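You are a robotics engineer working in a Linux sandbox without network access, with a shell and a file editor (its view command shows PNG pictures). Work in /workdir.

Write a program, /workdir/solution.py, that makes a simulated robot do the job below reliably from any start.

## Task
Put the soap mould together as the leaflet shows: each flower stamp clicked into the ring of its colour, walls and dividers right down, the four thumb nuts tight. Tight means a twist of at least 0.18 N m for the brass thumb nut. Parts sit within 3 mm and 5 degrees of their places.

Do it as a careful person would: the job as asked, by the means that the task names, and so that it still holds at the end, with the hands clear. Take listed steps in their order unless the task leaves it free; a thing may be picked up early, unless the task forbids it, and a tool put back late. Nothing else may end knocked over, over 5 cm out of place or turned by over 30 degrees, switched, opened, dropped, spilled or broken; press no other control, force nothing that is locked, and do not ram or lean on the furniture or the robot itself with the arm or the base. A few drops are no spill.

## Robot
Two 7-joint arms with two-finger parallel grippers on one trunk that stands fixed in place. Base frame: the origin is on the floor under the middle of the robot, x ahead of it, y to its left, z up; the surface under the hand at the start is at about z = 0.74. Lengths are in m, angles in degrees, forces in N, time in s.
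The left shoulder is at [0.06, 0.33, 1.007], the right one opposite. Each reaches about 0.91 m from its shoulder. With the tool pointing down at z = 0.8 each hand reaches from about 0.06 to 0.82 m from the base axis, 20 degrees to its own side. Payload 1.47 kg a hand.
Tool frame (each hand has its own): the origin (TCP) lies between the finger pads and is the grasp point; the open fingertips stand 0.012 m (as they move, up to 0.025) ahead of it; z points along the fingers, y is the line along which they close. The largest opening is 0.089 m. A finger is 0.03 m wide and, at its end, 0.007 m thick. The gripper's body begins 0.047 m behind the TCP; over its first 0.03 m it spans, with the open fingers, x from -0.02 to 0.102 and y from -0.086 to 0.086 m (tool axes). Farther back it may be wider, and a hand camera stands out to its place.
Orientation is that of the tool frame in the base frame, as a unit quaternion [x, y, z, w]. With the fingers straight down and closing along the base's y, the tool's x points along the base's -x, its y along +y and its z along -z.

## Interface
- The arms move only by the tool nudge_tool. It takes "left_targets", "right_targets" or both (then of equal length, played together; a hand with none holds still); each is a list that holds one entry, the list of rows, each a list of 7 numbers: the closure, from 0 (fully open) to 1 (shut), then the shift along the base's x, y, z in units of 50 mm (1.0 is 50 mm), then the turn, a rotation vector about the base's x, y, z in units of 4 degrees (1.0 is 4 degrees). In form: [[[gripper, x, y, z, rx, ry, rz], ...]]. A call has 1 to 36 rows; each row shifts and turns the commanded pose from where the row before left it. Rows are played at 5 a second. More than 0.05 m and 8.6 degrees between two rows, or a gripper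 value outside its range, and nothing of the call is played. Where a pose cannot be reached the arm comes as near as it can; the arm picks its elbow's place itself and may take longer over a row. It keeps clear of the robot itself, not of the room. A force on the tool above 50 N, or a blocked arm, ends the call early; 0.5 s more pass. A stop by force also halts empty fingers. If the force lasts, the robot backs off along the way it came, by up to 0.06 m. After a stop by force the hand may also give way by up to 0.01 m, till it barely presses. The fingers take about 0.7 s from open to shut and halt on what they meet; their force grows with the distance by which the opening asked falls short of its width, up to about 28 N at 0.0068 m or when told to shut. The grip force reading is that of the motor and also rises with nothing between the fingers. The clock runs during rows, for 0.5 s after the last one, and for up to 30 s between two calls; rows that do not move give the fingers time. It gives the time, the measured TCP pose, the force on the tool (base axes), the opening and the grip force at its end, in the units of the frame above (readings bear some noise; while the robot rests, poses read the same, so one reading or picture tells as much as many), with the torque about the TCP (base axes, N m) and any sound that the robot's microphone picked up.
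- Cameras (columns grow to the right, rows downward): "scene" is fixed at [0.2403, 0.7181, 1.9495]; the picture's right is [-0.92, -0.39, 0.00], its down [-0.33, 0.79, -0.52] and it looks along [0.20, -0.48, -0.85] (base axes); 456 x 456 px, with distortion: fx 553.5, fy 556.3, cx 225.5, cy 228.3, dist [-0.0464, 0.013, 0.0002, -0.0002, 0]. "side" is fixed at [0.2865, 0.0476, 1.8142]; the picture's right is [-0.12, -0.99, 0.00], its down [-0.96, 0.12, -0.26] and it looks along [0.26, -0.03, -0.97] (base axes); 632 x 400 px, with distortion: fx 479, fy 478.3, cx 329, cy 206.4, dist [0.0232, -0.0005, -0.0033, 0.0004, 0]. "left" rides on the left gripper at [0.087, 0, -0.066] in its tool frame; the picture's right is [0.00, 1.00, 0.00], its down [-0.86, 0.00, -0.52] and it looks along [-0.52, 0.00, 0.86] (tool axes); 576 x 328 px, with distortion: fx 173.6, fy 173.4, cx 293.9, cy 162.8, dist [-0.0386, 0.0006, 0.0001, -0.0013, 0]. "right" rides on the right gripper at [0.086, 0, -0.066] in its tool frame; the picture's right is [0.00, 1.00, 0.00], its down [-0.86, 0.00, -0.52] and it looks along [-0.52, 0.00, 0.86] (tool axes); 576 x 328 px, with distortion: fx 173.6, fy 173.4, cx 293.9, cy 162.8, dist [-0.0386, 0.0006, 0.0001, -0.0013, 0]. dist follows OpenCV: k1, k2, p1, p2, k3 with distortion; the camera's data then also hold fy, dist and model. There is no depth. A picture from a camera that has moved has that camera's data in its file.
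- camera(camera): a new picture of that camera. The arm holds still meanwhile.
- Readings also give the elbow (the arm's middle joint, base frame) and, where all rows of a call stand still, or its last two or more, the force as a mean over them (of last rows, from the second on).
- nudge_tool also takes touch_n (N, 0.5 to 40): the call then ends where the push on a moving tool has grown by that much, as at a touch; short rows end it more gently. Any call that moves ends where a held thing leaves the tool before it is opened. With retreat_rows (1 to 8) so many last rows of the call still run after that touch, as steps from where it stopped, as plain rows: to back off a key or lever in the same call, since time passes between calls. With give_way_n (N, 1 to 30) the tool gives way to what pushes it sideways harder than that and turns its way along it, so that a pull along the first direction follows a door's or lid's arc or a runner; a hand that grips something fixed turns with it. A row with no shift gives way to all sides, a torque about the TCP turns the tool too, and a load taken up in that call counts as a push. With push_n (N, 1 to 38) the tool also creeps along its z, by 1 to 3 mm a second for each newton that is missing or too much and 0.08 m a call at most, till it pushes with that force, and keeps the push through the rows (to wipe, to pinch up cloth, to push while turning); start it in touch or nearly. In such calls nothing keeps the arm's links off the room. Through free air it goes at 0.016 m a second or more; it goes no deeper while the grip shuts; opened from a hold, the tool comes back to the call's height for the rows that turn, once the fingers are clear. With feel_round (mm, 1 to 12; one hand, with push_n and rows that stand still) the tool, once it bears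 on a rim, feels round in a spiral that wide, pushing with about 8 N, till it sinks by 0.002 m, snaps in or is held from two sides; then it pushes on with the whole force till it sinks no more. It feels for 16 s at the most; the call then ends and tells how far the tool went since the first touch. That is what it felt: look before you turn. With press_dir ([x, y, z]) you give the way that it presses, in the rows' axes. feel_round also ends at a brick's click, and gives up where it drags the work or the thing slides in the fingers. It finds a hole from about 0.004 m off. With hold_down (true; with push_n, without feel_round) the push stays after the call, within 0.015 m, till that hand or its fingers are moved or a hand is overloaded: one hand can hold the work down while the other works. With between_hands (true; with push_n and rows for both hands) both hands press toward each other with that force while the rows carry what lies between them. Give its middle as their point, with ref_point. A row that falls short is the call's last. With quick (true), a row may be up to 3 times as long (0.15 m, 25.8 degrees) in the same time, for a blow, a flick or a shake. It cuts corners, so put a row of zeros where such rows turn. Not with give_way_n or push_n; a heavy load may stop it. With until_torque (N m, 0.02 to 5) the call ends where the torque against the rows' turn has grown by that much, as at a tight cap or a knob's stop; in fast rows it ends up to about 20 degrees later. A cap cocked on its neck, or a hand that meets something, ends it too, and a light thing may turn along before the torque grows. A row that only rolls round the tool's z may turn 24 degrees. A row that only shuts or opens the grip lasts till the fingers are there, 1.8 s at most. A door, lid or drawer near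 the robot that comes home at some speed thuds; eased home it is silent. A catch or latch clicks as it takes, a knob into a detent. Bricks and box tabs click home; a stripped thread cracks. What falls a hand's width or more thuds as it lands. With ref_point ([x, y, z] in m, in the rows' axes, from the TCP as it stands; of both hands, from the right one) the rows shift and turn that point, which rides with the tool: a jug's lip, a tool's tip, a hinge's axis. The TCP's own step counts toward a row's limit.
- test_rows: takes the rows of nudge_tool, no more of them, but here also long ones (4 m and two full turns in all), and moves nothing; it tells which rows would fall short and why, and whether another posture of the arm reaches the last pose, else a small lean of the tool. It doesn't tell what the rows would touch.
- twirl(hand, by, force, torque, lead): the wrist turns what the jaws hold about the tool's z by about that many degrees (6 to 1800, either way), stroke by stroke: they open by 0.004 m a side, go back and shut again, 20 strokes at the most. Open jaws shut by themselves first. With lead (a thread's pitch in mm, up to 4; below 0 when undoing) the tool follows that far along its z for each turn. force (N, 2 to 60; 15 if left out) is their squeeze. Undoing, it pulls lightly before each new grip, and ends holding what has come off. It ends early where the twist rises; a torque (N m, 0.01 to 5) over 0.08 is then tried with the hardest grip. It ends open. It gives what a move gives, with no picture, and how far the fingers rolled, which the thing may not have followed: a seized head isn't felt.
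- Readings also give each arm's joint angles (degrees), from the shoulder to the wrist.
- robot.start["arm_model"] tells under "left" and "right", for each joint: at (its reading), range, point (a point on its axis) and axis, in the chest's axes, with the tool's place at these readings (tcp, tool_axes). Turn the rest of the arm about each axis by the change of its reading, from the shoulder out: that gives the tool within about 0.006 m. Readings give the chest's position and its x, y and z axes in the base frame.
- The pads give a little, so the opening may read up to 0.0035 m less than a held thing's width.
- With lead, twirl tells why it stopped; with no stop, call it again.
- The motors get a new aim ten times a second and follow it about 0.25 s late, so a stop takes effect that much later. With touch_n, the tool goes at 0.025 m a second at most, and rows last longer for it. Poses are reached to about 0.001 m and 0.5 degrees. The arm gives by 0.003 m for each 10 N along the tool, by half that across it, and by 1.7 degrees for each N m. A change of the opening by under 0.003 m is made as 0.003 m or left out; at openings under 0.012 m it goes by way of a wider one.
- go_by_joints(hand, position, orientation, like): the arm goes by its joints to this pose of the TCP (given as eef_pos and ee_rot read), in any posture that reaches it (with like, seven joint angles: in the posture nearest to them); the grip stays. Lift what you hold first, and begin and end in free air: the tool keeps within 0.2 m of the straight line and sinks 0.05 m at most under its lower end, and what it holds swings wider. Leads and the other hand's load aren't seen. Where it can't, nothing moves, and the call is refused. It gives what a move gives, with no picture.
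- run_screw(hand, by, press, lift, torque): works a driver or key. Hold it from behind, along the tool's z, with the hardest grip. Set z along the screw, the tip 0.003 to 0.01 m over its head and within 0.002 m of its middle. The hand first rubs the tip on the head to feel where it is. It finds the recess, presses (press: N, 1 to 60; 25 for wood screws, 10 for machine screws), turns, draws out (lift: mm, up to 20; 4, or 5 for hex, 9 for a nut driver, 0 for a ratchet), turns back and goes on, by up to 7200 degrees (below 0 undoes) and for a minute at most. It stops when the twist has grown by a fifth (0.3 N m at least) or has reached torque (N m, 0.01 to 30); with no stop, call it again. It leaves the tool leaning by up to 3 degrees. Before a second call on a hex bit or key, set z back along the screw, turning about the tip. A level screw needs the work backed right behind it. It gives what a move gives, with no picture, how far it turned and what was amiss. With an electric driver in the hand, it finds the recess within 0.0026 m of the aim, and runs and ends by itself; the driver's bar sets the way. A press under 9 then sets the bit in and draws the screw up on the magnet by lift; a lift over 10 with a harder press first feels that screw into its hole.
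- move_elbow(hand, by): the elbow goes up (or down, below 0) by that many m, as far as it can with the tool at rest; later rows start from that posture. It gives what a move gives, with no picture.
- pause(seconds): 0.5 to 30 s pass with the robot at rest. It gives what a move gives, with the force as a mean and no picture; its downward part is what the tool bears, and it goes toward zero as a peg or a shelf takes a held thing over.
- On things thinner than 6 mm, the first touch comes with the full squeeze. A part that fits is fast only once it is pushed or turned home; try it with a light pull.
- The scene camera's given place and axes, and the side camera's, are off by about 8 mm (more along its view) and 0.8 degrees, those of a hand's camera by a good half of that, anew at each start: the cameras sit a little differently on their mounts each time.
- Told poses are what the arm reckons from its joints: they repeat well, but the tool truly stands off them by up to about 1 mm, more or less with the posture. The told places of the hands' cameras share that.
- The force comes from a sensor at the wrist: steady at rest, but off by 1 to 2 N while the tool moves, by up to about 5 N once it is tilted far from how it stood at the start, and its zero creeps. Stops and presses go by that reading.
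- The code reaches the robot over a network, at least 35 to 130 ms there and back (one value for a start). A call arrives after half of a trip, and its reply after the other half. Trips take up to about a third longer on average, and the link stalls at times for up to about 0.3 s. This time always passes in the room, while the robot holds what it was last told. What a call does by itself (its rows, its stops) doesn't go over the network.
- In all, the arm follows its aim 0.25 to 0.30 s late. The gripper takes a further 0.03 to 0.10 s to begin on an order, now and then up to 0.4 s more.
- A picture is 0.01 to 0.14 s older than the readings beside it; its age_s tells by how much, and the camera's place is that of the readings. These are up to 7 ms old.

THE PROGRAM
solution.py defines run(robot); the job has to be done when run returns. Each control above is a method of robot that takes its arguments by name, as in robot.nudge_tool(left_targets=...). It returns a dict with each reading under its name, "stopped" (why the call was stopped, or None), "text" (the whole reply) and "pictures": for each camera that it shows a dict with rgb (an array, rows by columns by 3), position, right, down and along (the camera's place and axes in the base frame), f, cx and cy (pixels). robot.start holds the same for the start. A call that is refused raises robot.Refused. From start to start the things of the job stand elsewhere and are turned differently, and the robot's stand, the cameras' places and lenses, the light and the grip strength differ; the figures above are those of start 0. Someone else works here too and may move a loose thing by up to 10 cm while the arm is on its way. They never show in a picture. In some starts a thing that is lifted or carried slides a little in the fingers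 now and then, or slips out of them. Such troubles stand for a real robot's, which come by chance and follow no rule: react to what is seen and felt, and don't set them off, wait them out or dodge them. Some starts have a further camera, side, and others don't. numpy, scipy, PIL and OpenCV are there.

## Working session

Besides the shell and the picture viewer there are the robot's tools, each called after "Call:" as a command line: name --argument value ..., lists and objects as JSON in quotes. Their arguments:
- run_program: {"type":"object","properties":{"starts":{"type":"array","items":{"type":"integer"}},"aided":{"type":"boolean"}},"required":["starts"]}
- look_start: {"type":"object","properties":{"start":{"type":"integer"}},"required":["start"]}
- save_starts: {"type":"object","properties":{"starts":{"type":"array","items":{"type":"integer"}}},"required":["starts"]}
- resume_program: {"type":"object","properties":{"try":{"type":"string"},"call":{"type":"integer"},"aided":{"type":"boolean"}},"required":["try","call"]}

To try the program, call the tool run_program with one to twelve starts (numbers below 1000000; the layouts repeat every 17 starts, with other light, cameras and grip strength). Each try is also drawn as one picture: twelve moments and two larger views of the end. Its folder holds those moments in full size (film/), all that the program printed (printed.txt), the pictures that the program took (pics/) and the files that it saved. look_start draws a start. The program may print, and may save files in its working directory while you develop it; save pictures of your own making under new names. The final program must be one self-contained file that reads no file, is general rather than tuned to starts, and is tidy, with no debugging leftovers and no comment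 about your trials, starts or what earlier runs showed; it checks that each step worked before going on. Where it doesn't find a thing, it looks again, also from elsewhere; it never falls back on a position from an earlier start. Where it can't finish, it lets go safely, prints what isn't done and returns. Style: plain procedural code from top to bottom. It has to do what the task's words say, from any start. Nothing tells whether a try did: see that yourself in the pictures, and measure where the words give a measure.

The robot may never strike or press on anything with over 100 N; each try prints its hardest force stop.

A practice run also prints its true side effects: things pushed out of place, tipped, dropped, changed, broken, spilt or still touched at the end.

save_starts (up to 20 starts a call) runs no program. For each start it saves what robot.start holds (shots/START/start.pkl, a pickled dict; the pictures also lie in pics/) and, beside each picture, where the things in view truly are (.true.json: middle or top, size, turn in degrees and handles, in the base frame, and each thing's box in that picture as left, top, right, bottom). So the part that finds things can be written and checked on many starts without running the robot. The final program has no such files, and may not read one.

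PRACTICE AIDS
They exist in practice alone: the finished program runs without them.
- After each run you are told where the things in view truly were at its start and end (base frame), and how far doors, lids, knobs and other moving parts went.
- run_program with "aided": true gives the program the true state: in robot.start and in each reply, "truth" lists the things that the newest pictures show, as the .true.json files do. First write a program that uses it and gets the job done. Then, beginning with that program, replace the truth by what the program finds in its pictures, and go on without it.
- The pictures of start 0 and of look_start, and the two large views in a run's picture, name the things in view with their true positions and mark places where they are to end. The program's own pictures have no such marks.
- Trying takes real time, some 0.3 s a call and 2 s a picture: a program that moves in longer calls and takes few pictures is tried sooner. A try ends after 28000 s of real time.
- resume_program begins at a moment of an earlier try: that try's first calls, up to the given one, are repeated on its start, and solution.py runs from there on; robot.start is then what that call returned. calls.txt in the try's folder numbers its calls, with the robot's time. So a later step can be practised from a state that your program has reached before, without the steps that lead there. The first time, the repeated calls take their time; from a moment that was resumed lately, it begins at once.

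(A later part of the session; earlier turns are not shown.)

Call:
run_program --starts '[119,120,121,123,130,131]' --aided true

```text
start 119: the program ran to its end; ended at 521 s after 160 calls; force stops 0; side effects: none; picture: runs/021_start119/film.png
truly, at the start (base frame, m): soap mould board middle [0.649, 0.034, 0.783], turned -1.0 degrees; long side wall middle [0.445, 0.236, 0.762], turned -87.0 degrees; blue end wall middle [0.702, -0.185, 0.762], turned 5.0 degrees; wooden clamp bar middle [0.755, -0.262, 0.746], turned -82.0 degrees; long side wall middle [0.553, 0.318, 0.762], turned -78.0 degrees; blue end wall middle [0.73, -0.14, 0.762], turned 9.0 degrees; wooden clamp bar middle [0.705, -0.359, 0.746], turned -83.0 degrees; long divider with two notches middle [0.662, 0.31, 0.77], turned -81.0 degrees; cross divider with one notch middle [0.72, 0.319, 0.77], turned -81.0 degrees; cross divider with one notch middle [0.777, 0.328, 0.77], turned -81.0 degrees; orange flower stamp middle [0.461, -0.087, 0.747], turned 115.0 degrees; orange flower stamp middle [0.615, -0.238, 0.747], turned -93.0 degrees; purple flower stamp middle [0.458, -0.215, 0.747], turned -57.0 degrees; purple flower stamp middle [0.604, -0.141, 0.747], turned -11.0 degrees; green flower stamp middle [0.451, -0.303, 0.747], turned -80.0 degrees; green flower stamp middle [0.537, -0.216, 0.747], turned -100.0 degrees
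truly, at the end (base frame, m): soap mould board middle [0.649, 0.034, 0.783], turned -1.0 degrees; long side wall middle [0.445, 0.236, 0.762], turned -87.0 degrees; blue end wall middle [0.702, -0.185, 0.762], turned 5.0 degrees; wooden clamp bar middle [0.755, -0.262, 0.746], turned -82.0 degrees; long side wall middle [0.553, 0.318, 0.762], turned -78.0 degrees; blue end wall middle [0.73, -0.14, 0.762], turned 9.0 degrees; wooden clamp bar middle [0.705, -0.359, 0.746], turned -83.0 degrees; long divider with two notches middle [0.662, 0.31, 0.77], turned -81.0 degrees; cross divider with one notch middle [0.72, 0.319, 0.77], turned -81.0 degrees; cross divider with one notch middle [0.777, 0.328, 0.77], turned -81.0 degrees; orange flower stamp middle [0.461, -0.087, 0.747], turned 115.0 degrees; orange flower stamp middle [0.615, -0.238, 0.747], turned -93.0 degrees; purple flower stamp middle [0.458, -0.215, 0.747], turned -57.0 degrees; purple flower stamp middle [0.604, -0.141, 0.747], turned -11.0 degrees; green flower stamp middle [0.451, -0.303, 0.747], turned -80.0 degrees; green flower stamp middle [0.537, -0.216, 0.747], turned -100.0 degrees

start 120: the program ran to its end; ended at 612 s after 265 calls; force stops 0; side effects: none; picture: runs/021_start120/film.png
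truly, at the start (base frame, m): soap mould board middle [0.588, 0.071, 0.783], turned -83.0 degrees; long side wall middle [0.349, 0.343, 0.762], turned -99.0 degrees; blue end wall middle [0.586, -0.117, 0.762], turned 16.0 degrees; wooden clamp bar middle [0.638, -0.323, 0.746], turned -81.0 degrees; long side wall middle [0.435, 0.364, 0.762], turned -73.0 degrees; blue end wall middle [0.588, -0.228, 0.762], turned 26.0 degrees; wooden clamp bar middle [0.716, -0.429, 0.746], turned 95.0 degrees; long divider with two notches middle [0.571, 0.346, 0.77], turned -107.0 degrees; cross divider with one notch middle [0.626, 0.329, 0.77], turned -107.0 degrees; cross divider with one notch middle [0.682, 0.312, 0.77], turned -107.0 degrees; orange flower stamp middle [0.377, -0.105, 0.747], turned -85.0 degrees; orange flower stamp middle [0.464, -0.266, 0.747], turned -76.0 degrees; purple flower stamp middle [0.375, -0.193, 0.747], turned -100.0 degrees; purple flower stamp middle [0.459, -0.112, 0.747], turned -39.0 degrees; green flower stamp middle [0.377, -0.35, 0.747], turned 103.0 degrees; green flower stamp middle [0.444, -0.178, 0.747], turned -117.0 degrees
truly, at the end (base frame, m): soap mould board middle [0.588, 0.071, 0.783], turned -83.0 degrees; long side wall middle [0.51, 0.187, 0.772], turned -69.0 degrees; blue end wall middle [0.587, -0.12, 0.762], turned 17.0 degrees; wooden clamp bar middle [0.638, -0.323, 0.746], turned -81.0 degrees; long side wall middle [0.52, 0.369, 0.749], turned -108.0 degrees; blue end wall middle [0.556, -0.185, 0.746], turned 29.0 degrees; wooden clamp bar middle [0.716, -0.429, 0.746], turned 95.0 degrees; long divider with two notches middle [0.571, 0.346, 0.77], turned -107.0 degrees; cross divider with one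 notch middle [0.626, 0.329, 0.77], turned -107.0 degrees; cross divider with one notch middle [0.682, 0.312, 0.77], turned -107.0 degrees; orange flower stamp middle [0.528, 0.027, 0.767], turned -63.0 degrees; orange flower stamp middle [0.39, -0.414, 0.747], turned -141.0 degrees; purple flower stamp middle [0.559, -0.105, 0.747], turned 117.0 degrees; purple flower stamp middle [0.468, -0.13, 0.747], turned 80.0 degrees; green flower stamp middle [0.413, -0.293, 0.747], turned 47.0 degrees; green flower stamp middle [0.494, -0.075, 0.758], turned -52.0 degrees

start 121: the program ran to its end; ended at 734 s after 322 calls; force stops 0; side effects: none; picture: runs/021_start121/film.png
truly, at the start (base frame, m): soap mould board middle [0.608, 0.022, 0.783], turned -97.0 degrees; long side wall middle [0.357, 0.264, 0.762], turned -90.0 degrees; blue end wall middle [0.586, -0.149, 0.762], turned 6.0 degrees; wooden clamp bar middle [0.513, -0.396, 0.746], turned -65.0 degrees; long side wall middle [0.407, 0.27, 0.762], turned -92.0 degrees; blue end wall middle [0.603, -0.271, 0.762], turned 158.0 degrees; wooden clamp bar middle [0.601, -0.551, 0.746], turned -118.0 degrees; long divider with two notches middle [0.568, 0.303, 0.77], turned -114.0 degrees; cross divider with one notch middle [0.621, 0.279, 0.77], turned -114.0 degrees; cross divider with one notch middle [0.674, 0.255, 0.77], turned -114.0 degrees; orange flower stamp middle [0.297, -0.128, 0.747], turned 150.0 degrees; orange flower stamp middle [0.35, -0.363, 0.747], turned -66.0 degrees; purple flower stamp middle [0.394, -0.138, 0.747], turned -67.0 degrees; purple flower stamp middle [0.482, -0.28, 0.747], turned -82.0 degrees; green flower stamp middle [0.288, -0.312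, 0.747], turned 56.0 degrees; green flower stamp middle [0.391, -0.209, 0.747], turned -106.0 degrees
truly, at the end (base frame, m): soap mould board middle [0.608, 0.022, 0.783], turned -97.0 degrees; long side wall middle [0.581, 0.158, 0.783], turned -85.0 degrees; blue end wall middle [0.487, -0.128, 0.746], turned -45.0 degrees; wooden clamp bar middle [0.512, -0.403, 0.746], turned -69.0 degrees; long side wall middle [0.416, 0.281, 0.749], turned -86.0 degrees; blue end wall middle [0.598, -0.285, 0.762], turned -177.0 degrees; wooden clamp bar middle [0.555, -0.16, 0.757], turned 91.0 degrees; long divider with two notches middle [0.567, 0.303, 0.77], turned -114.0 degrees; cross divider with one notch middle [0.625, 0.282, 0.77], turned -114.0 degrees; cross divider with one notch middle [0.674, 0.256, 0.77], turned -114.0 degrees; orange flower stamp middle [0.407, -0.122, 0.755], turned -125.0 degrees; orange flower stamp middle [0.581, 0.011, 0.77], turned -53.0 degrees; purple flower stamp middle [0.39, -0.138, 0.747], turned -66.0 degrees; purple flower stamp middle [0.551, -0.343, 0.747], turned -160.0 degrees; green flower stamp middle [0.482, -0.212, 0.747], turned 24.0 degrees; brass thumb nut middle [0.635, 0.049, 0.768], turned 17.0 degrees

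start 123: the program ran to its end; ended at 564 s after 250 calls; force stops 0; side effects: none; picture: runs/021_start123/film.png
truly, at the start (base frame, m): soap mould board middle [0.541, 0.114, 0.783], turned -82.0 degrees; long side wall middle [0.317, 0.367, 0.762], turned -84.0 degrees; blue end wall middle [0.582, -0.064, 0.762], turned 6.0 degrees; wooden clamp bar middle [0.565, -0.195, 0.746], turned -94.0 degrees; long side wall middle [0.386, 0.415, 0.762], turned 101.0 degrees; blue end wall middle [0.539, -0.124, 0.762], turned 0.0 degrees; wooden clamp bar middle [0.594, -0.306, 0.746], turned 79.0 degrees; long divider with two notches middle [0.5, 0.415, 0.77], turned -82.0 degrees; cross divider with one notch middle [0.558, 0.423, 0.77], turned -82.0 degrees; cross divider with one notch middle [0.615, 0.431, 0.77], turned -82.0 degrees; orange flower stamp middle [0.356, -0.068, 0.747], turned 82.0 degrees; orange flower stamp middle [0.409, -0.186, 0.747], turned -90.0 degrees; purple flower stamp middle [0.33, -0.138, 0.747], turned -87.0 degrees; purple flower stamp middle [0.366, 0.01, 0.747], turned 162.0 degrees; green flower stamp middle [0.411, -0.243, 0.747], turned -21.0 degrees; green flower stamp middle [0.396, -0.121, 0.747], turned -96.0 degrees
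truly, at the end (base frame, m): soap mould board middle [0.541, 0.115, 0.783], turned -82.0 degrees; long side wall middle [0.321, 0.368, 0.762], turned -89.0 degrees; blue end wall middle [0.582, -0.039, 0.746], turned 8.0 degrees; wooden clamp bar middle [0.527, 0.004, 0.766], turned 58.0 degrees; long side wall middle [0.386, 0.415, 0.762], turned 101.0 degrees; blue end wall middle [0.543, -0.098, 0.746], turned 8.0 degrees; wooden clamp bar middle [0.574, -0.329, 0.746], turned 61.0 degrees; long divider with two notches middle [0.5, 0.415, 0.77], turned -82.0 degrees; cross divider with one notch middle [0.558, 0.423, 0.77], turned -82.0 degrees; cross divider with one notch middle [0.615, 0.431, 0.77], turned -82.0 degrees; orange flower stamp middle [0.528, 0.106, 0.767], turned 89.0 degrees; orange flower stamp middle [0.411, -0.049, 0.747], turned 92.0 degrees; purple flower stamp middle [0.33, -0.138, 0.747], turned -87.0 degrees; purple flower stamp middle [0.366, 0.01, 0.747], turned 162.0 degrees; green flower stamp middle [0.371, -0.24, 0.747], turned 145.0 degrees; green flower stamp middle [0.39, -0.126, 0.747], turned -94.0 degrees

start 130: the program ran to its end; ended at 777 s after 345 calls; force stops 0; side effects: mould nut on the floor; picture: runs/021_start130/film.png
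truly, at the start (base frame, m): soap mould board middle [0.555, -0.018, 0.783], turned 90.0 degrees; long side wall middle [0.398, 0.283, 0.762], turned -78.0 degrees; blue end wall middle [0.58, -0.202, 0.762], turned -175.0 degrees; wooden clamp bar middle [0.746, -0.373, 0.746], turned 99.0 degrees; long side wall middle [0.514, 0.288, 0.762], turned -100.0 degrees; blue end wall middle [0.666, -0.279, 0.762], turned 0.0 degrees; wooden clamp bar middle [0.6, -0.519, 0.746], turned -116.0 degrees; long divider with two notches middle [0.604, 0.238, 0.77], turned -78.0 degrees; cross divider with one notch middle [0.66, 0.25, 0.77], turned -78.0 degrees; cross divider with one notch middle [0.717, 0.262, 0.77], turned -78.0 degrees; orange flower stamp middle [0.325, -0.237, 0.747], turned 71.0 degrees; orange flower stamp middle [0.38, -0.39, 0.747], turned -98.0 degrees; purple flower stamp middle [0.367, -0.332, 0.747], turned -82.0 degrees; purple flower stamp middle [0.414, -0.208, 0.747], turned 163.0 degrees; green flower stamp middle [0.32, -0.393, 0.747], turned 120.0 degrees; green flower stamp middle [0.472, -0.278, 0.747], turned -105.0 degrees
truly, at the end (base frame, m): soap mould board middle [0.555, -0.018, 0.783], turned 90.0 degrees; long side wall middle [0.404, 0.342, 0.762], turned -76.0 degrees; blue end wall middle [0.577, -0.189, 0.746], turned -167.0 degrees; wooden clamp bar middle [0.727, -0.347, 0.746], turned 78.0 degrees; long side wall middle [0.516, 0.123, 0.781], turned -85.0 degrees; blue end wall middle [0.597, -0.238, 0.746], turned 8.0 degrees; wooden clamp bar middle [0.509, -0.111, 0.766], turned -110.0 degrees; long divider with two notches middle [0.604, 0.238, 0.77], turned -78.0 degrees; cross divider with one notch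 middle [0.66, 0.25, 0.77], turned -78.0 degrees; cross divider with one notch middle [0.717, 0.262, 0.77], turned -78.0 degrees; orange flower stamp middle [0.507, -0.356, 0.747], turned 13.0 degrees; orange flower stamp middle [0.498, 0.003, 0.767], turned -81.0 degrees; purple flower stamp middle [0.368, -0.397, 0.747], turned -89.0 degrees; purple flower stamp middle [0.498, -0.166, 0.747], turned -143.0 degrees; green flower stamp middle [0.32, -0.393, 0.747], turned 120.0 degrees; green flower stamp middle [0.546, -0.037, 0.767], turned 39.0 degrees

start 131: the program ran to its end; ended at 762 s after 328 calls; force stops 0; side effects: none; picture: runs/021_start131/film.png
truly, at the start (base frame, m): soap mould board middle [0.603, -0.024, 0.783], turned 20.0 degrees; long side wall middle [0.396, 0.293, 0.762], turned 90.0 degrees; blue end wall middle [0.664, -0.211, 0.762], turned 10.0 degrees; wooden clamp bar middle [0.59, -0.341, 0.746], turned -93.0 degrees; long side wall middle [0.338, 0.233, 0.762], turned -93.0 degrees; blue end wall middle [0.586, -0.279, 0.762], turned 9.0 degrees; wooden clamp bar middle [0.587, -0.423, 0.746], turned -89.0 degrees; long divider with two notches middle [0.567, 0.255, 0.77], turned -66.0 degrees; cross divider with one notch middle [0.62, 0.278, 0.77], turned -66.0 degrees; cross divider with one notch middle [0.673, 0.301, 0.77], turned -66.0 degrees; orange flower stamp middle [0.364, -0.163, 0.747], turned -98.0 degrees; orange flower stamp middle [0.426, -0.359, 0.747], turned -84.0 degrees; purple flower stamp middle [0.363, -0.238, 0.747], turned -104.0 degrees; purple flower stamp middle [0.539, -0.218, 0.747], turned -66.0 degrees; green flower stamp middle [0.347, -0.329, 0.747], turned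 -94.0 degrees; green flower stamp middle [0.441, -0.206, 0.747], turned -25.0 degrees
truly, at the end (base frame, m): soap mould board middle [0.603, -0.024, 0.783], turned 20.0 degrees; long side wall middle [0.396, 0.293, 0.762], turned 90.0 degrees; blue end wall middle [0.471, -0.177, 0.746], turned -26.0 degrees; wooden clamp bar middle [0.526, -0.331, 0.746], turned -92.0 degrees; long side wall middle [0.53, 0.117, 0.763], turned -80.0 degrees; blue end wall middle [0.564, -0.252, 0.746], turned 20.0 degrees; wooden clamp bar middle [0.567, -0.166, 0.762], turned -79.0 degrees; long divider with two notches middle [0.567, 0.255, 0.77], turned -66.0 degrees; cross divider with one notch middle [0.62, 0.278, 0.77], turned -66.0 degrees; cross divider with one notch middle [0.673, 0.301, 0.77], turned -66.0 degrees; orange flower stamp middle [0.666, 0.044, 0.767], turned -131.0 degrees; orange flower stamp middle [0.495, -0.471, 0.747], turned 23.0 degrees; purple flower stamp middle [0.558, -0.115, 0.767], turned -117.0 degrees; purple flower stamp middle [0.58, -0.203, 0.747], turned -157.0 degrees; green flower stamp middle [0.467, -0.412, 0.747], turned -6.0 degrees; green flower stamp middle [0.614, -0.036, 0.767], turned 101.0 degrees
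```

```bash
cd /workdir; cut -c1-175 runs/021_start119/log.txt | tail -n +4 | sed 's/  */ /g'; for s in 120 121 123 130 131; do echo $s $(ls runs/021_start$s/drop*.pkl | wc -l); grep "DROP.*divider\|TROUBLE" runs/021_start$s/log.txt | cut -c1-120; done
```

```text
#41 t112 V 0.5 0 0.09 right miss [ 0.1 -0.5 0.2 0.4 0.1 0.1] joints [ 65.2 2.4 -39.7 132.3 67.3 45.7 -24. ] elbow [ 11.3 -29.6 129.8]
#43 t120 left miss [ 0.3 0.4 -0.4 -0. 0. 0.3] joints [-11.9 18.8 36.1 115.5 49.1 42.2 -14.9] elbow [ 19.8 32.8 127.1]
#46 t124 V 0.5 0 0.06 right miss [ 0.3 0.8 -0.3 -0.2 -0.2 -0.2] joints [ 63.8 5.6 -40. 129. 67. 48.4 -23.8] elbow [ 12.1 -28.3 129.5]
#48 t130 left miss [-0.1 0.3 -1. 0.2 0.1 0. ] joints [-11.9 15.9 36.3 118.6 51.4 42. -15.7] elbow [ 18.5 32.5 127.7]
#51 t134 V 0.5 0 -0.06 right miss [0.2 0.1 0.9 0.2 0. 0.1] joints [ 60.7 18.2 -43.5 116.6 71.4 58.3 -25.2] elbow [ 15.4 -23.6 127.3]
#53 t140 left miss [-0.6 -0. -0.6 -0.2 -0.2 -0.2] joints [-12.2 5. 37.9 129.9 61.9 43.1 -21.2] elbow [ 13.2 31.3 129.5]
#58 t157 V 0.52 0.22 0.09 right miss [ 0.4 -0.4 -0.6 -0.1 0.2 -0.1] joints [ 55.6 26.7 -10.7 101.1 68.2 36. -4.7] elbow [ 16.8 -18.9 124.6]
#60 t165 left miss [ 0.6 0.4 -0.6 0.3 0. -0. ] joints [-33.9 17.1 29.9 113.9 41.5 62.9 -28.2] elbow [ 18.2 38.1 127.4]
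#62 t169 V 0.52 0.22 0.06 right miss [-0.3 -0.2 0.2 0.2 -0.4 -0.1] joints [ 54. 28.7 -10.8 98.1 67.6 38.3 -4.7] elbow [ 17.7 -18.5 123.9]
#64 t175 left miss [-0.2 0.4 -0.6 0.3 0.1 0. ] joints [-34.1 14. 29.3 117.3 43.2 63.1 -29.9] elbow [ 17. 37.3 128. ]
#66 t180 V 0.52 0.22 -0.06 right miss [ 0.5 0.5 -0.6 -0.1 0.1 -0.1] joints [ 49.3 36.9 -11.8 85.6 64.3 43.9 -1.9] elbow [ 21. -17.3 121. ]
#68 t186 left miss [-0.2 0.4 -0.8 -0. 0. -0.1] joints [-35.6 2.8 28. 129.4 48.8 65.6 -35.4] elbow [ 12.4 34.5 129.7]
#73 t203 V 0.52 -0.22 0.09 right miss [ 0.2 -0.1 0.4 0.3 0.1 -0. ] joints [ 85.8 -51.8 -86.2 136.1 -8.6 47.6 6.9] elbow [ 9.6 -56.1 119.1]
#75 t212 left miss [ 0.3 -0.2 -1.3 -0.2 -0.3 -0.1] joints [ 1.6 52.2 53.5 86.2 -4. 28.6 34.3] elbow [ 30.9 28.1 116.2]
#77 t216 V 0.52 -0.22 0.06 right miss [-0.1 0.1 -0.7 -0.1 -0.2 0.2] joints [ 89.2 -51.1 -88.2 132.8 -8.3 48.4 7. ] elbow [ 10.9 -55.8 119.2]
#79 t222 left miss [ 0.2 0.1 -0.4 -0.3 0. -0.1] joints [ 0.6 50.7 54.4 90.3 -4.3 25.9 35.4] elbow [ 30.6 28.5 116.9]
#81 t226 V 0.52 -0.22 -0.06 right miss [ 0.4 0.1 0.6 -0.1 -0.2 0.1] joints [102.9 -51.8 -96.9 119.8 -8.3 50.8 6.5] elbow [ 16.3 -54.7 118.3]
#83 t232 left miss [ 0. 0.4 -0.2 0.1 0.1 0.4] joints [ -2.1 43.7 57. 103.7 -2.1 18.2 37.5] elbow [ 28.5 29.4 119.9]
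#88 t252 L 0.45 -0.3 180 -65 s0.163 right miss [ 0. -0.8 0.3 0.4 -0.3 0.1] joints [ 58.8 -43.5 -73. 168.4 -167.8 36.1 127.9] elbow [ 0.4 -51.9 123. ]
#91 t264 L 0.45 -0.3 140 -65 s0.192 right miss [-0.2 -0.3 -0.2 0. -0.3 0.1] joints [ 33.5 -10.1 -5.1 160.8 -99.9 56.4 147.8] elbow [ 6.3 -33.4 130.5]
#94 t274 L 0.45 -0.3 90 -65 s0.384 right miss [-0.1 0.1 0.1 0. -0.2 0.3] joints [ 52.9 17.8 -20.5 127.1 -48.7 81.3 145.9] elbow [ 15.7 -23.2 127.1]
#97 t286 L 0.45 -0.3 180 35 s0.485 right miss [-0.6 0.3 -0.6 0.1 0.2 0.1] joints [ 44.6 26.5 -46.2 106.2 13.8 90.7 -13.1] elbow [ 20.3 -24.2 125.3]
#100 t296 L 0.45 -0.3 90 35 s0.352 right miss [ 0.3 -0.5 -0.6 -0.1 0.2 -0.2] joints [ 47.4 0.1 -59.8 135.2 38.2 62.2 49.4] elbow [ 11.2 -34.1 130. ]
#103 t306 L 0.45 -0.3 30 35 s0.213 right miss [ 0.4 0.6 -0.3 -0. 0.3 -0.2] joints [ 45.6 -28.7 -52. 165.6 3.5 6.1 133.9] elbow [ 1.1 -43.9 128. ]
#107 t319 L 0.55 -0.3 180 -65 s0.252 right miss [-0.3 0.1 -0.4 0.1 0.2 -0.1] joints [ 31.7 25.8 -30.3 157.9 -5.5 -66.4 13.8] elbow [ 21.7 -26.4 125.1]
#110 t330 L 0.55 -0.3 140 -65 s0.284 right miss [ 0.2 -0.3 -0.3 0.2 -0.1 -0.2] joints [ 48.5 6.4 -28.8 142.6 -104.4 48.6 146.9] elbow [ 13.1 -28.8 129.3]
#113 t341 L 0.55 -0.3 90 -65 s0.470 right miss [ 0.4 -0.3 -0.7 0.4 -0.2 -0. ] joints [ 64.7 38.4 -44.1 108.7 -36.4 71.7 129.1] elbow [ 18.3 -15.4 121.3]
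#117 t353 L 0.55 -0.3 180 35 s0.583 right miss [-0.1 0.2 0.1 0.3 0.1 -0.2] joints [ 18.9 41.6 -23.1 75.2 11.5 101.1 -8.5] elbow [ 28.5 -27.5 119.4]
#120 t363 L 0.55 -0.3 90 35 s0.444 right miss [ 0.3 0.3 0.6 0.1 -0.1 0.1] joints [ 18.7 19. -32. 113.9 47. 70. 48.8] elbow [ 19.9 -31.2 126.9]
#123 t373 L 0.55 -0.3 30 35 s0.310 right miss [-0.1 0.3 -0.6 0.3 -0. -0.1] joints [ 40.7 0.4 -37.8 140.7 66. 18.6 89.4] elbow [ 11.4 -32.6 130. ]
#126 t386 L 0.68 -0.3 180 -65 s0.376 right miss [-0.3 0.2 0. -0.2 -0.3 -0.2] joints [ -9.7 33.2 15.2 132.5 5.2 -49.8 -10.9] elbow [ 26.2 -35.1 122.4]
#129 t400 L 0.68 -0.3 140 -65 s0.408 right miss [ 0.7 0.1 0.1 0.2 -0.2 0.2] joints [ 77.1 64.4 -76.7 123.8 -29.4 -3. 102.7] elbow [ 17. -7.9 112.3]
#132 t413 L 0.68 -0.3 90 -65 s0.588 right miss [-0.3 -0.3 0.1 -0.3 0.1 -0.1] joints [ 54.8 68.2 -57.5 72.6 -11.6 74.6 106.7] elbow [ 25.9 -12.5 109. ]
#135 t426 L 0.68 -0.3 180 35 s0.710 right miss [-55.9 0.2 38.5 -0. 0.1 -0.2] joints [ 11.2 62.5 -24.4 37.9 17.6 117.1 -7.5] elbow [ 34.1 -29.7 110. ]
#138 t439 L 0.68 -0.3 90 35 s0.567 right miss [-0.3 -0.1 -0.1 0.2 0.1 -0.1] joints [ 13.4 44.3 -33.8 77.9 56.5 83.4 55.2] elbow [ 29.6 -30.4 118.6]
#141 t451 L 0.68 -0.3 30 35 s0.437 right miss [ 0.1 0.4 -0.1 -0.1 -0.1 0.3] joints [ 42.5 29.7 -48.3 112. 76.3 38.7 91.8] elbow [ 21.6 -24. 124.4]
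#144 t465 L 0.55 0 180 -65 s0.347 right miss [-0.4 -0.2 0.8 0.2 0.1 0.1] joints [ 5.6 34.6 33.1 138.2 9. -54.7 -21.7] elbow [ 25.9 -28.2 122.3]
#147 t476 L 0.55 0 140 -65 s0.379 right miss [ 0.3 -0.1 0.3 0.1 0. 0.1] joints [114.8 67.4 -73.7 131.6 9.6 -5.4 70.6] elbow [ -1. -5.8 110.6]
#150 t487 L 0.55 0 90 -65 s0.560 right miss [ 0.4 -0.3 -0.6 -0.1 -0.2 0.3] joints [ 94.8 68.5 -64.5 83.5 -5.7 70.2 104.6] elbow [ 8.4 -4.6 109.3]
#153 t498 L 0.55 0 180 35 s0.681 right miss [-30.9 0.3 22. -0. -0. -0.1] joints [ 41.6 62.6 -22.2 37.5 16. 117.1 -6.6] elbow [ 28.4 -15.7 109.9]
#156 t508 L 0.55 0 90 35 s0.539 right miss [-0.3 0.2 0.2 0.2 0.1 -0.1] joints [ 45.5 37.6 -32. 87.9 53.6 79.4 53.1] elbow [ 23. -19.7 121.2]
#159 t518 L 0.55 0 30 35 s0.408 right miss [ 0. 0.1 -0. -0.2 0. -0.1] joints [ 72.3 22.2 -44. 118.8 72.9 33.1 90.5] elbow [ 13.9 -20.2 126.4]
120 1
#88 t211 TROUBLE the right arm did not get to its place (out of reach) ['drop', 'look_round', 'travel', 'move']
#106 t258 TROUBLE the right arm did not get to its place (out of reach) ['drop', 'look_round', 'travel', 'move']
#126 t308 TROUBLE the right arm did not get to its place (out of reach) ['drop', 'look_round', 'travel', 'move']
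#134 t325 TROUBLE the right arm did not get to its place (out of reach) ['drop', 'travel', 'move']
#137 t329 TROUBLE the right arm did not get to its place (out of reach) ['drop', 'rise', 'move']
#144 t343 TROUBLE the right arm did not get to its place (out of reach) ['drop', 'travel', 'move']
#156 t367 TROUBLE the right arm did not get to its place (out of reach) ['drop', 'look_round', 'travel', 'move']
#176 t417 TROUBLE the right arm did not get to its place (out of reach) ['drop', 'look_round', 'travel', 'move']
#179 t428 TROUBLE the left arm did not get to its place (out of reach) ['drop', 'take', 'travel', 'move']
#187 t448 TROUBLE the right arm did not get to its place (out of reach) ['drop', 'travel', 'move']
#190 t452 TROUBLE the right arm did not get to its place (out of reach) ['drop', 'rise', 'move']
#198 t470 TROUBLE the right arm did not get to its place (out of reach) ['drop', 'travel', 'move']
#210 t494 TROUBLE the right arm did not get to its place (out of reach) ['drop', 'look_round', 'travel', 'move']
#210 t494 == DROP long divider here 0 0
#213 t505 TROUBLE the left arm did not get to its place (out of reach) ['drop', 'take', 'travel', 'move']
#213 t505 == DROP cross divider table 0 0
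#215 t507 TROUBLE the left arm did not get to its place (out of reach) ['drop', 'take', 'travel', 'move']
#215 t507 == DROP cross divider here 0 0
#217 t510 TROUBLE the left arm did not get to its place (out of reach) ['drop', 'take', 'travel', 'move']
#220 t521 TROUBLE the right arm did not get to its place (out of reach) ['drop', 'take', 'travel', 'move']
#235 t550 TROUBLE the right arm did not get to its place (out of reach) ['drop', 'look_round', 'travel', 'move']
#243 t567 TROUBLE the left arm did not get to its place (out of reach) ['drop', 'travel', 'move']
#245 t570 TROUBLE the left arm did not get to its place (out of reach) ['drop', 'rise', 'move']
#260 t599 TROUBLE the left arm did not get to its place (out of reach) ['drop', 'look_round', 'travel', 'move']
#263 t608 TROUBLE the right arm did not get to its place (out of reach) ['drop', 'take', 'travel', 'move']
#265 t612 TROUBLE the right arm did not get to its place (out of reach) ['drop', 'take', 'travel', 'move']
121 9
#93 t226 TROUBLE the left arm did not get to its place (out of reach) ['drop', 'take', 'travel', 'move']
#130 t316 TROUBLE the left arm did not get to its place (out of reach) ['drop', 'look_round', 'travel', 'move']
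#138 t336 TROUBLE the right arm did not get to its place (out of reach) ['drop', 'travel', 'move']
#158 t383 TROUBLE the left arm did not get to its place (out of reach) ['drop', 'take', 'travel', 'move']
#160 t385 TROUBLE the left arm did not get to its place (out of reach) ['drop', 'take', 'travel', 'move']
#175 t425 TROUBLE the left arm did not get to its place (out of reach) ['drop', 'look_round', 'travel', 'move']
#183 t444 TROUBLE the right arm did not get to its place (out of reach) ['drop', 'travel', 'move']
#198 t472 == DROP long divider here 0 0
#201 t486 TROUBLE the left arm did not get to its place (out of reach) ['drop', 'take', 'travel', 'move']
#201 t486 == DROP cross divider table 0 0
#203 t489 TROUBLE the left arm did not get to its place (out of reach) ['drop', 'take', 'travel', 'move']
#203 t489 == DROP cross divider here 0 0
#205 t491 TROUBLE the left arm did not get to its place (out of reach) ['drop', 'take', 'travel', 'move']
#260 t609 TROUBLE the left arm did not get to its place (out of reach) ['drop', 'travel', 'move']
#262 t612 TROUBLE the left arm did not get to its place (out of reach) ['drop', 'rise', 'move']
#277 t640 TROUBLE the left arm did not get to its place (out of reach) ['drop', 'look_round', 'travel', 'move']
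123 3
#94 t226 TROUBLE the left arm did not get to its place (out of reach) ['drop', 'take', 'travel', 'move']
#96 t229 TROUBLE the left arm did not get to its place (out of reach) ['drop', 'take', 'travel', 'move']
#98 t231 TROUBLE the left arm did not get to its place (out of reach) ['drop', 'take', 'travel', 'move']
#107 t256 TROUBLE the right arm did not get to its place (out of reach) ['drop', 'travel', 'move']
#142 t326 TROUBLE the right arm did not get to its place (out of reach) ['drop', 'look_round', 'travel', 'move']
#149 t345 TROUBLE the right arm did not get to its place (out of reach) ['drop', 'travel', 'move']
#161 t369 TROUBLE the right arm did not get to its place (out of reach) ['drop', 'look_round', 'travel', 'move']
#167 t382 TROUBLE the nut is not where it was ['drop', 'take']
#170 t393 TROUBLE the right arm did not get to its place (out of reach) ['drop', 'take', 'travel', 'move']
#170 t393 == DROP long divider here 0 0
#173 t406 TROUBLE the left arm did not get to its place (out of reach) ['drop', 'take', 'travel', 'move']
#173 t406 == DROP cross divider table 0 0
#175 t408 TROUBLE the left arm did not get to its place (out of reach) ['drop', 'take', 'travel', 'move']
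#175 t408 == DROP cross divider here 0 0
#177 t411 TROUBLE the left arm did not get to its place (out of reach) ['drop', 'take', 'travel', 'move']
#180 t422 TROUBLE the right arm did not get to its place (out of reach) ['drop', 'take', 'travel', 'move']
#195 t450 TROUBLE the right arm did not get to its place (out of reach) ['drop', 'look_round', 'travel', 'move']
#198 t462 TROUBLE the left arm did not get to its place (out of reach) ['drop', 'take', 'travel', 'move']
#205 t475 TROUBLE the left arm did not get to its place (stopped in row 7 (left hand): the held thing left the tool; the
#219 t499 TROUBLE the left arm did not get to its place (out of reach) ['drop', 'look_round', 'travel', 'move']
#235 t534 TROUBLE the right arm did not get to its place (out of reach) ['drop', 'look_round', 'travel', 'move']
#250 t564 TROUBLE the right arm did not get to its place (out of reach) ['drop', 'look_round', 'travel', 'move']
130 10
#118 t271 TROUBLE the stamp is not where it was ['drop', 'take']
#147 t333 TROUBLE the right arm did not get to its place (stopped in row 12 (right hand): the force on the tool changed 
#179 t411 TROUBLE the left arm did not get to its place (out of reach) ['drop', 'take', 'travel', 'move']
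#213 t489 TROUBLE the right arm did not get to its place (out of reach) ['drop', 'travel', 'move']
#229 t520 == DROP long divider here 0 0
#233 t534 TROUBLE the left arm did not get to its place (out of reach) ['drop', 'take', 'travel', 'move']
#233 t534 == DROP cross divider table 0 0
#235 t541 TROUBLE the left arm did not get to its place (out of reach) ['drop', 'take', 'travel', 'move']
#235 t541 == DROP cross divider here 0 0
#237 t547 TROUBLE the left arm did not get to its place (out of reach) ['drop', 'take', 'travel', 'move']
#263 t605 TROUBLE the end wall is not where it was ['drop', 'take']
#284 t646 TROUBLE the left arm did not get to its place (out of reach) ['drop', 'look_round', 'travel', 'move']
#299 t676 TROUBLE the left arm did not get to its place (out of reach) ['drop', 'look_round', 'travel', 'move']
131 9
#169 t398 TROUBLE the right arm did not get to its place (out of reach) ['drop', 'travel', 'move']
#204 t478 TROUBLE the left arm did not get to its place (out of reach) ['drop', 'look_round', 'travel', 'move']
#206 t482 TROUBLE the left arm did not get to its place (out of reach) ['drop', 'take', 'travel', 'move']
#222 t524 TROUBLE the left arm did not get to its place (out of reach) ['drop', 'look_round', 'travel', 'move']
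#227 t537 TROUBLE the right arm did not get to its place (stopped in row 11 (right hand): the force on the tool changed 
#228 t540 == DROP long divider here 0 0
#231 t550 TROUBLE the left arm did not get to its place (out of reach) ['drop', 'take', 'travel', 'move']
#231 t550 == DROP cross divider table 0 0
#233 t553 TROUBLE the left arm did not get to its place (out of reach) ['drop', 'take', 'travel', 'move']
#233 t553 == DROP cross divider here 0 0
#235 t560 TROUBLE the left arm did not get to its place (out of reach) ['drop', 'take', 'travel', 'move']
#285 t671 TROUBLE the left arm did not get to its place (out of reach) ['drop', 'take', 'travel', 'move']
#300 t702 TROUBLE the left arm did not get to its place (out of reach) ['drop', 'look_round', 'travel', 'move']
#327 t760 TROUBLE the bar is not where it was ['drop', 'take']
```

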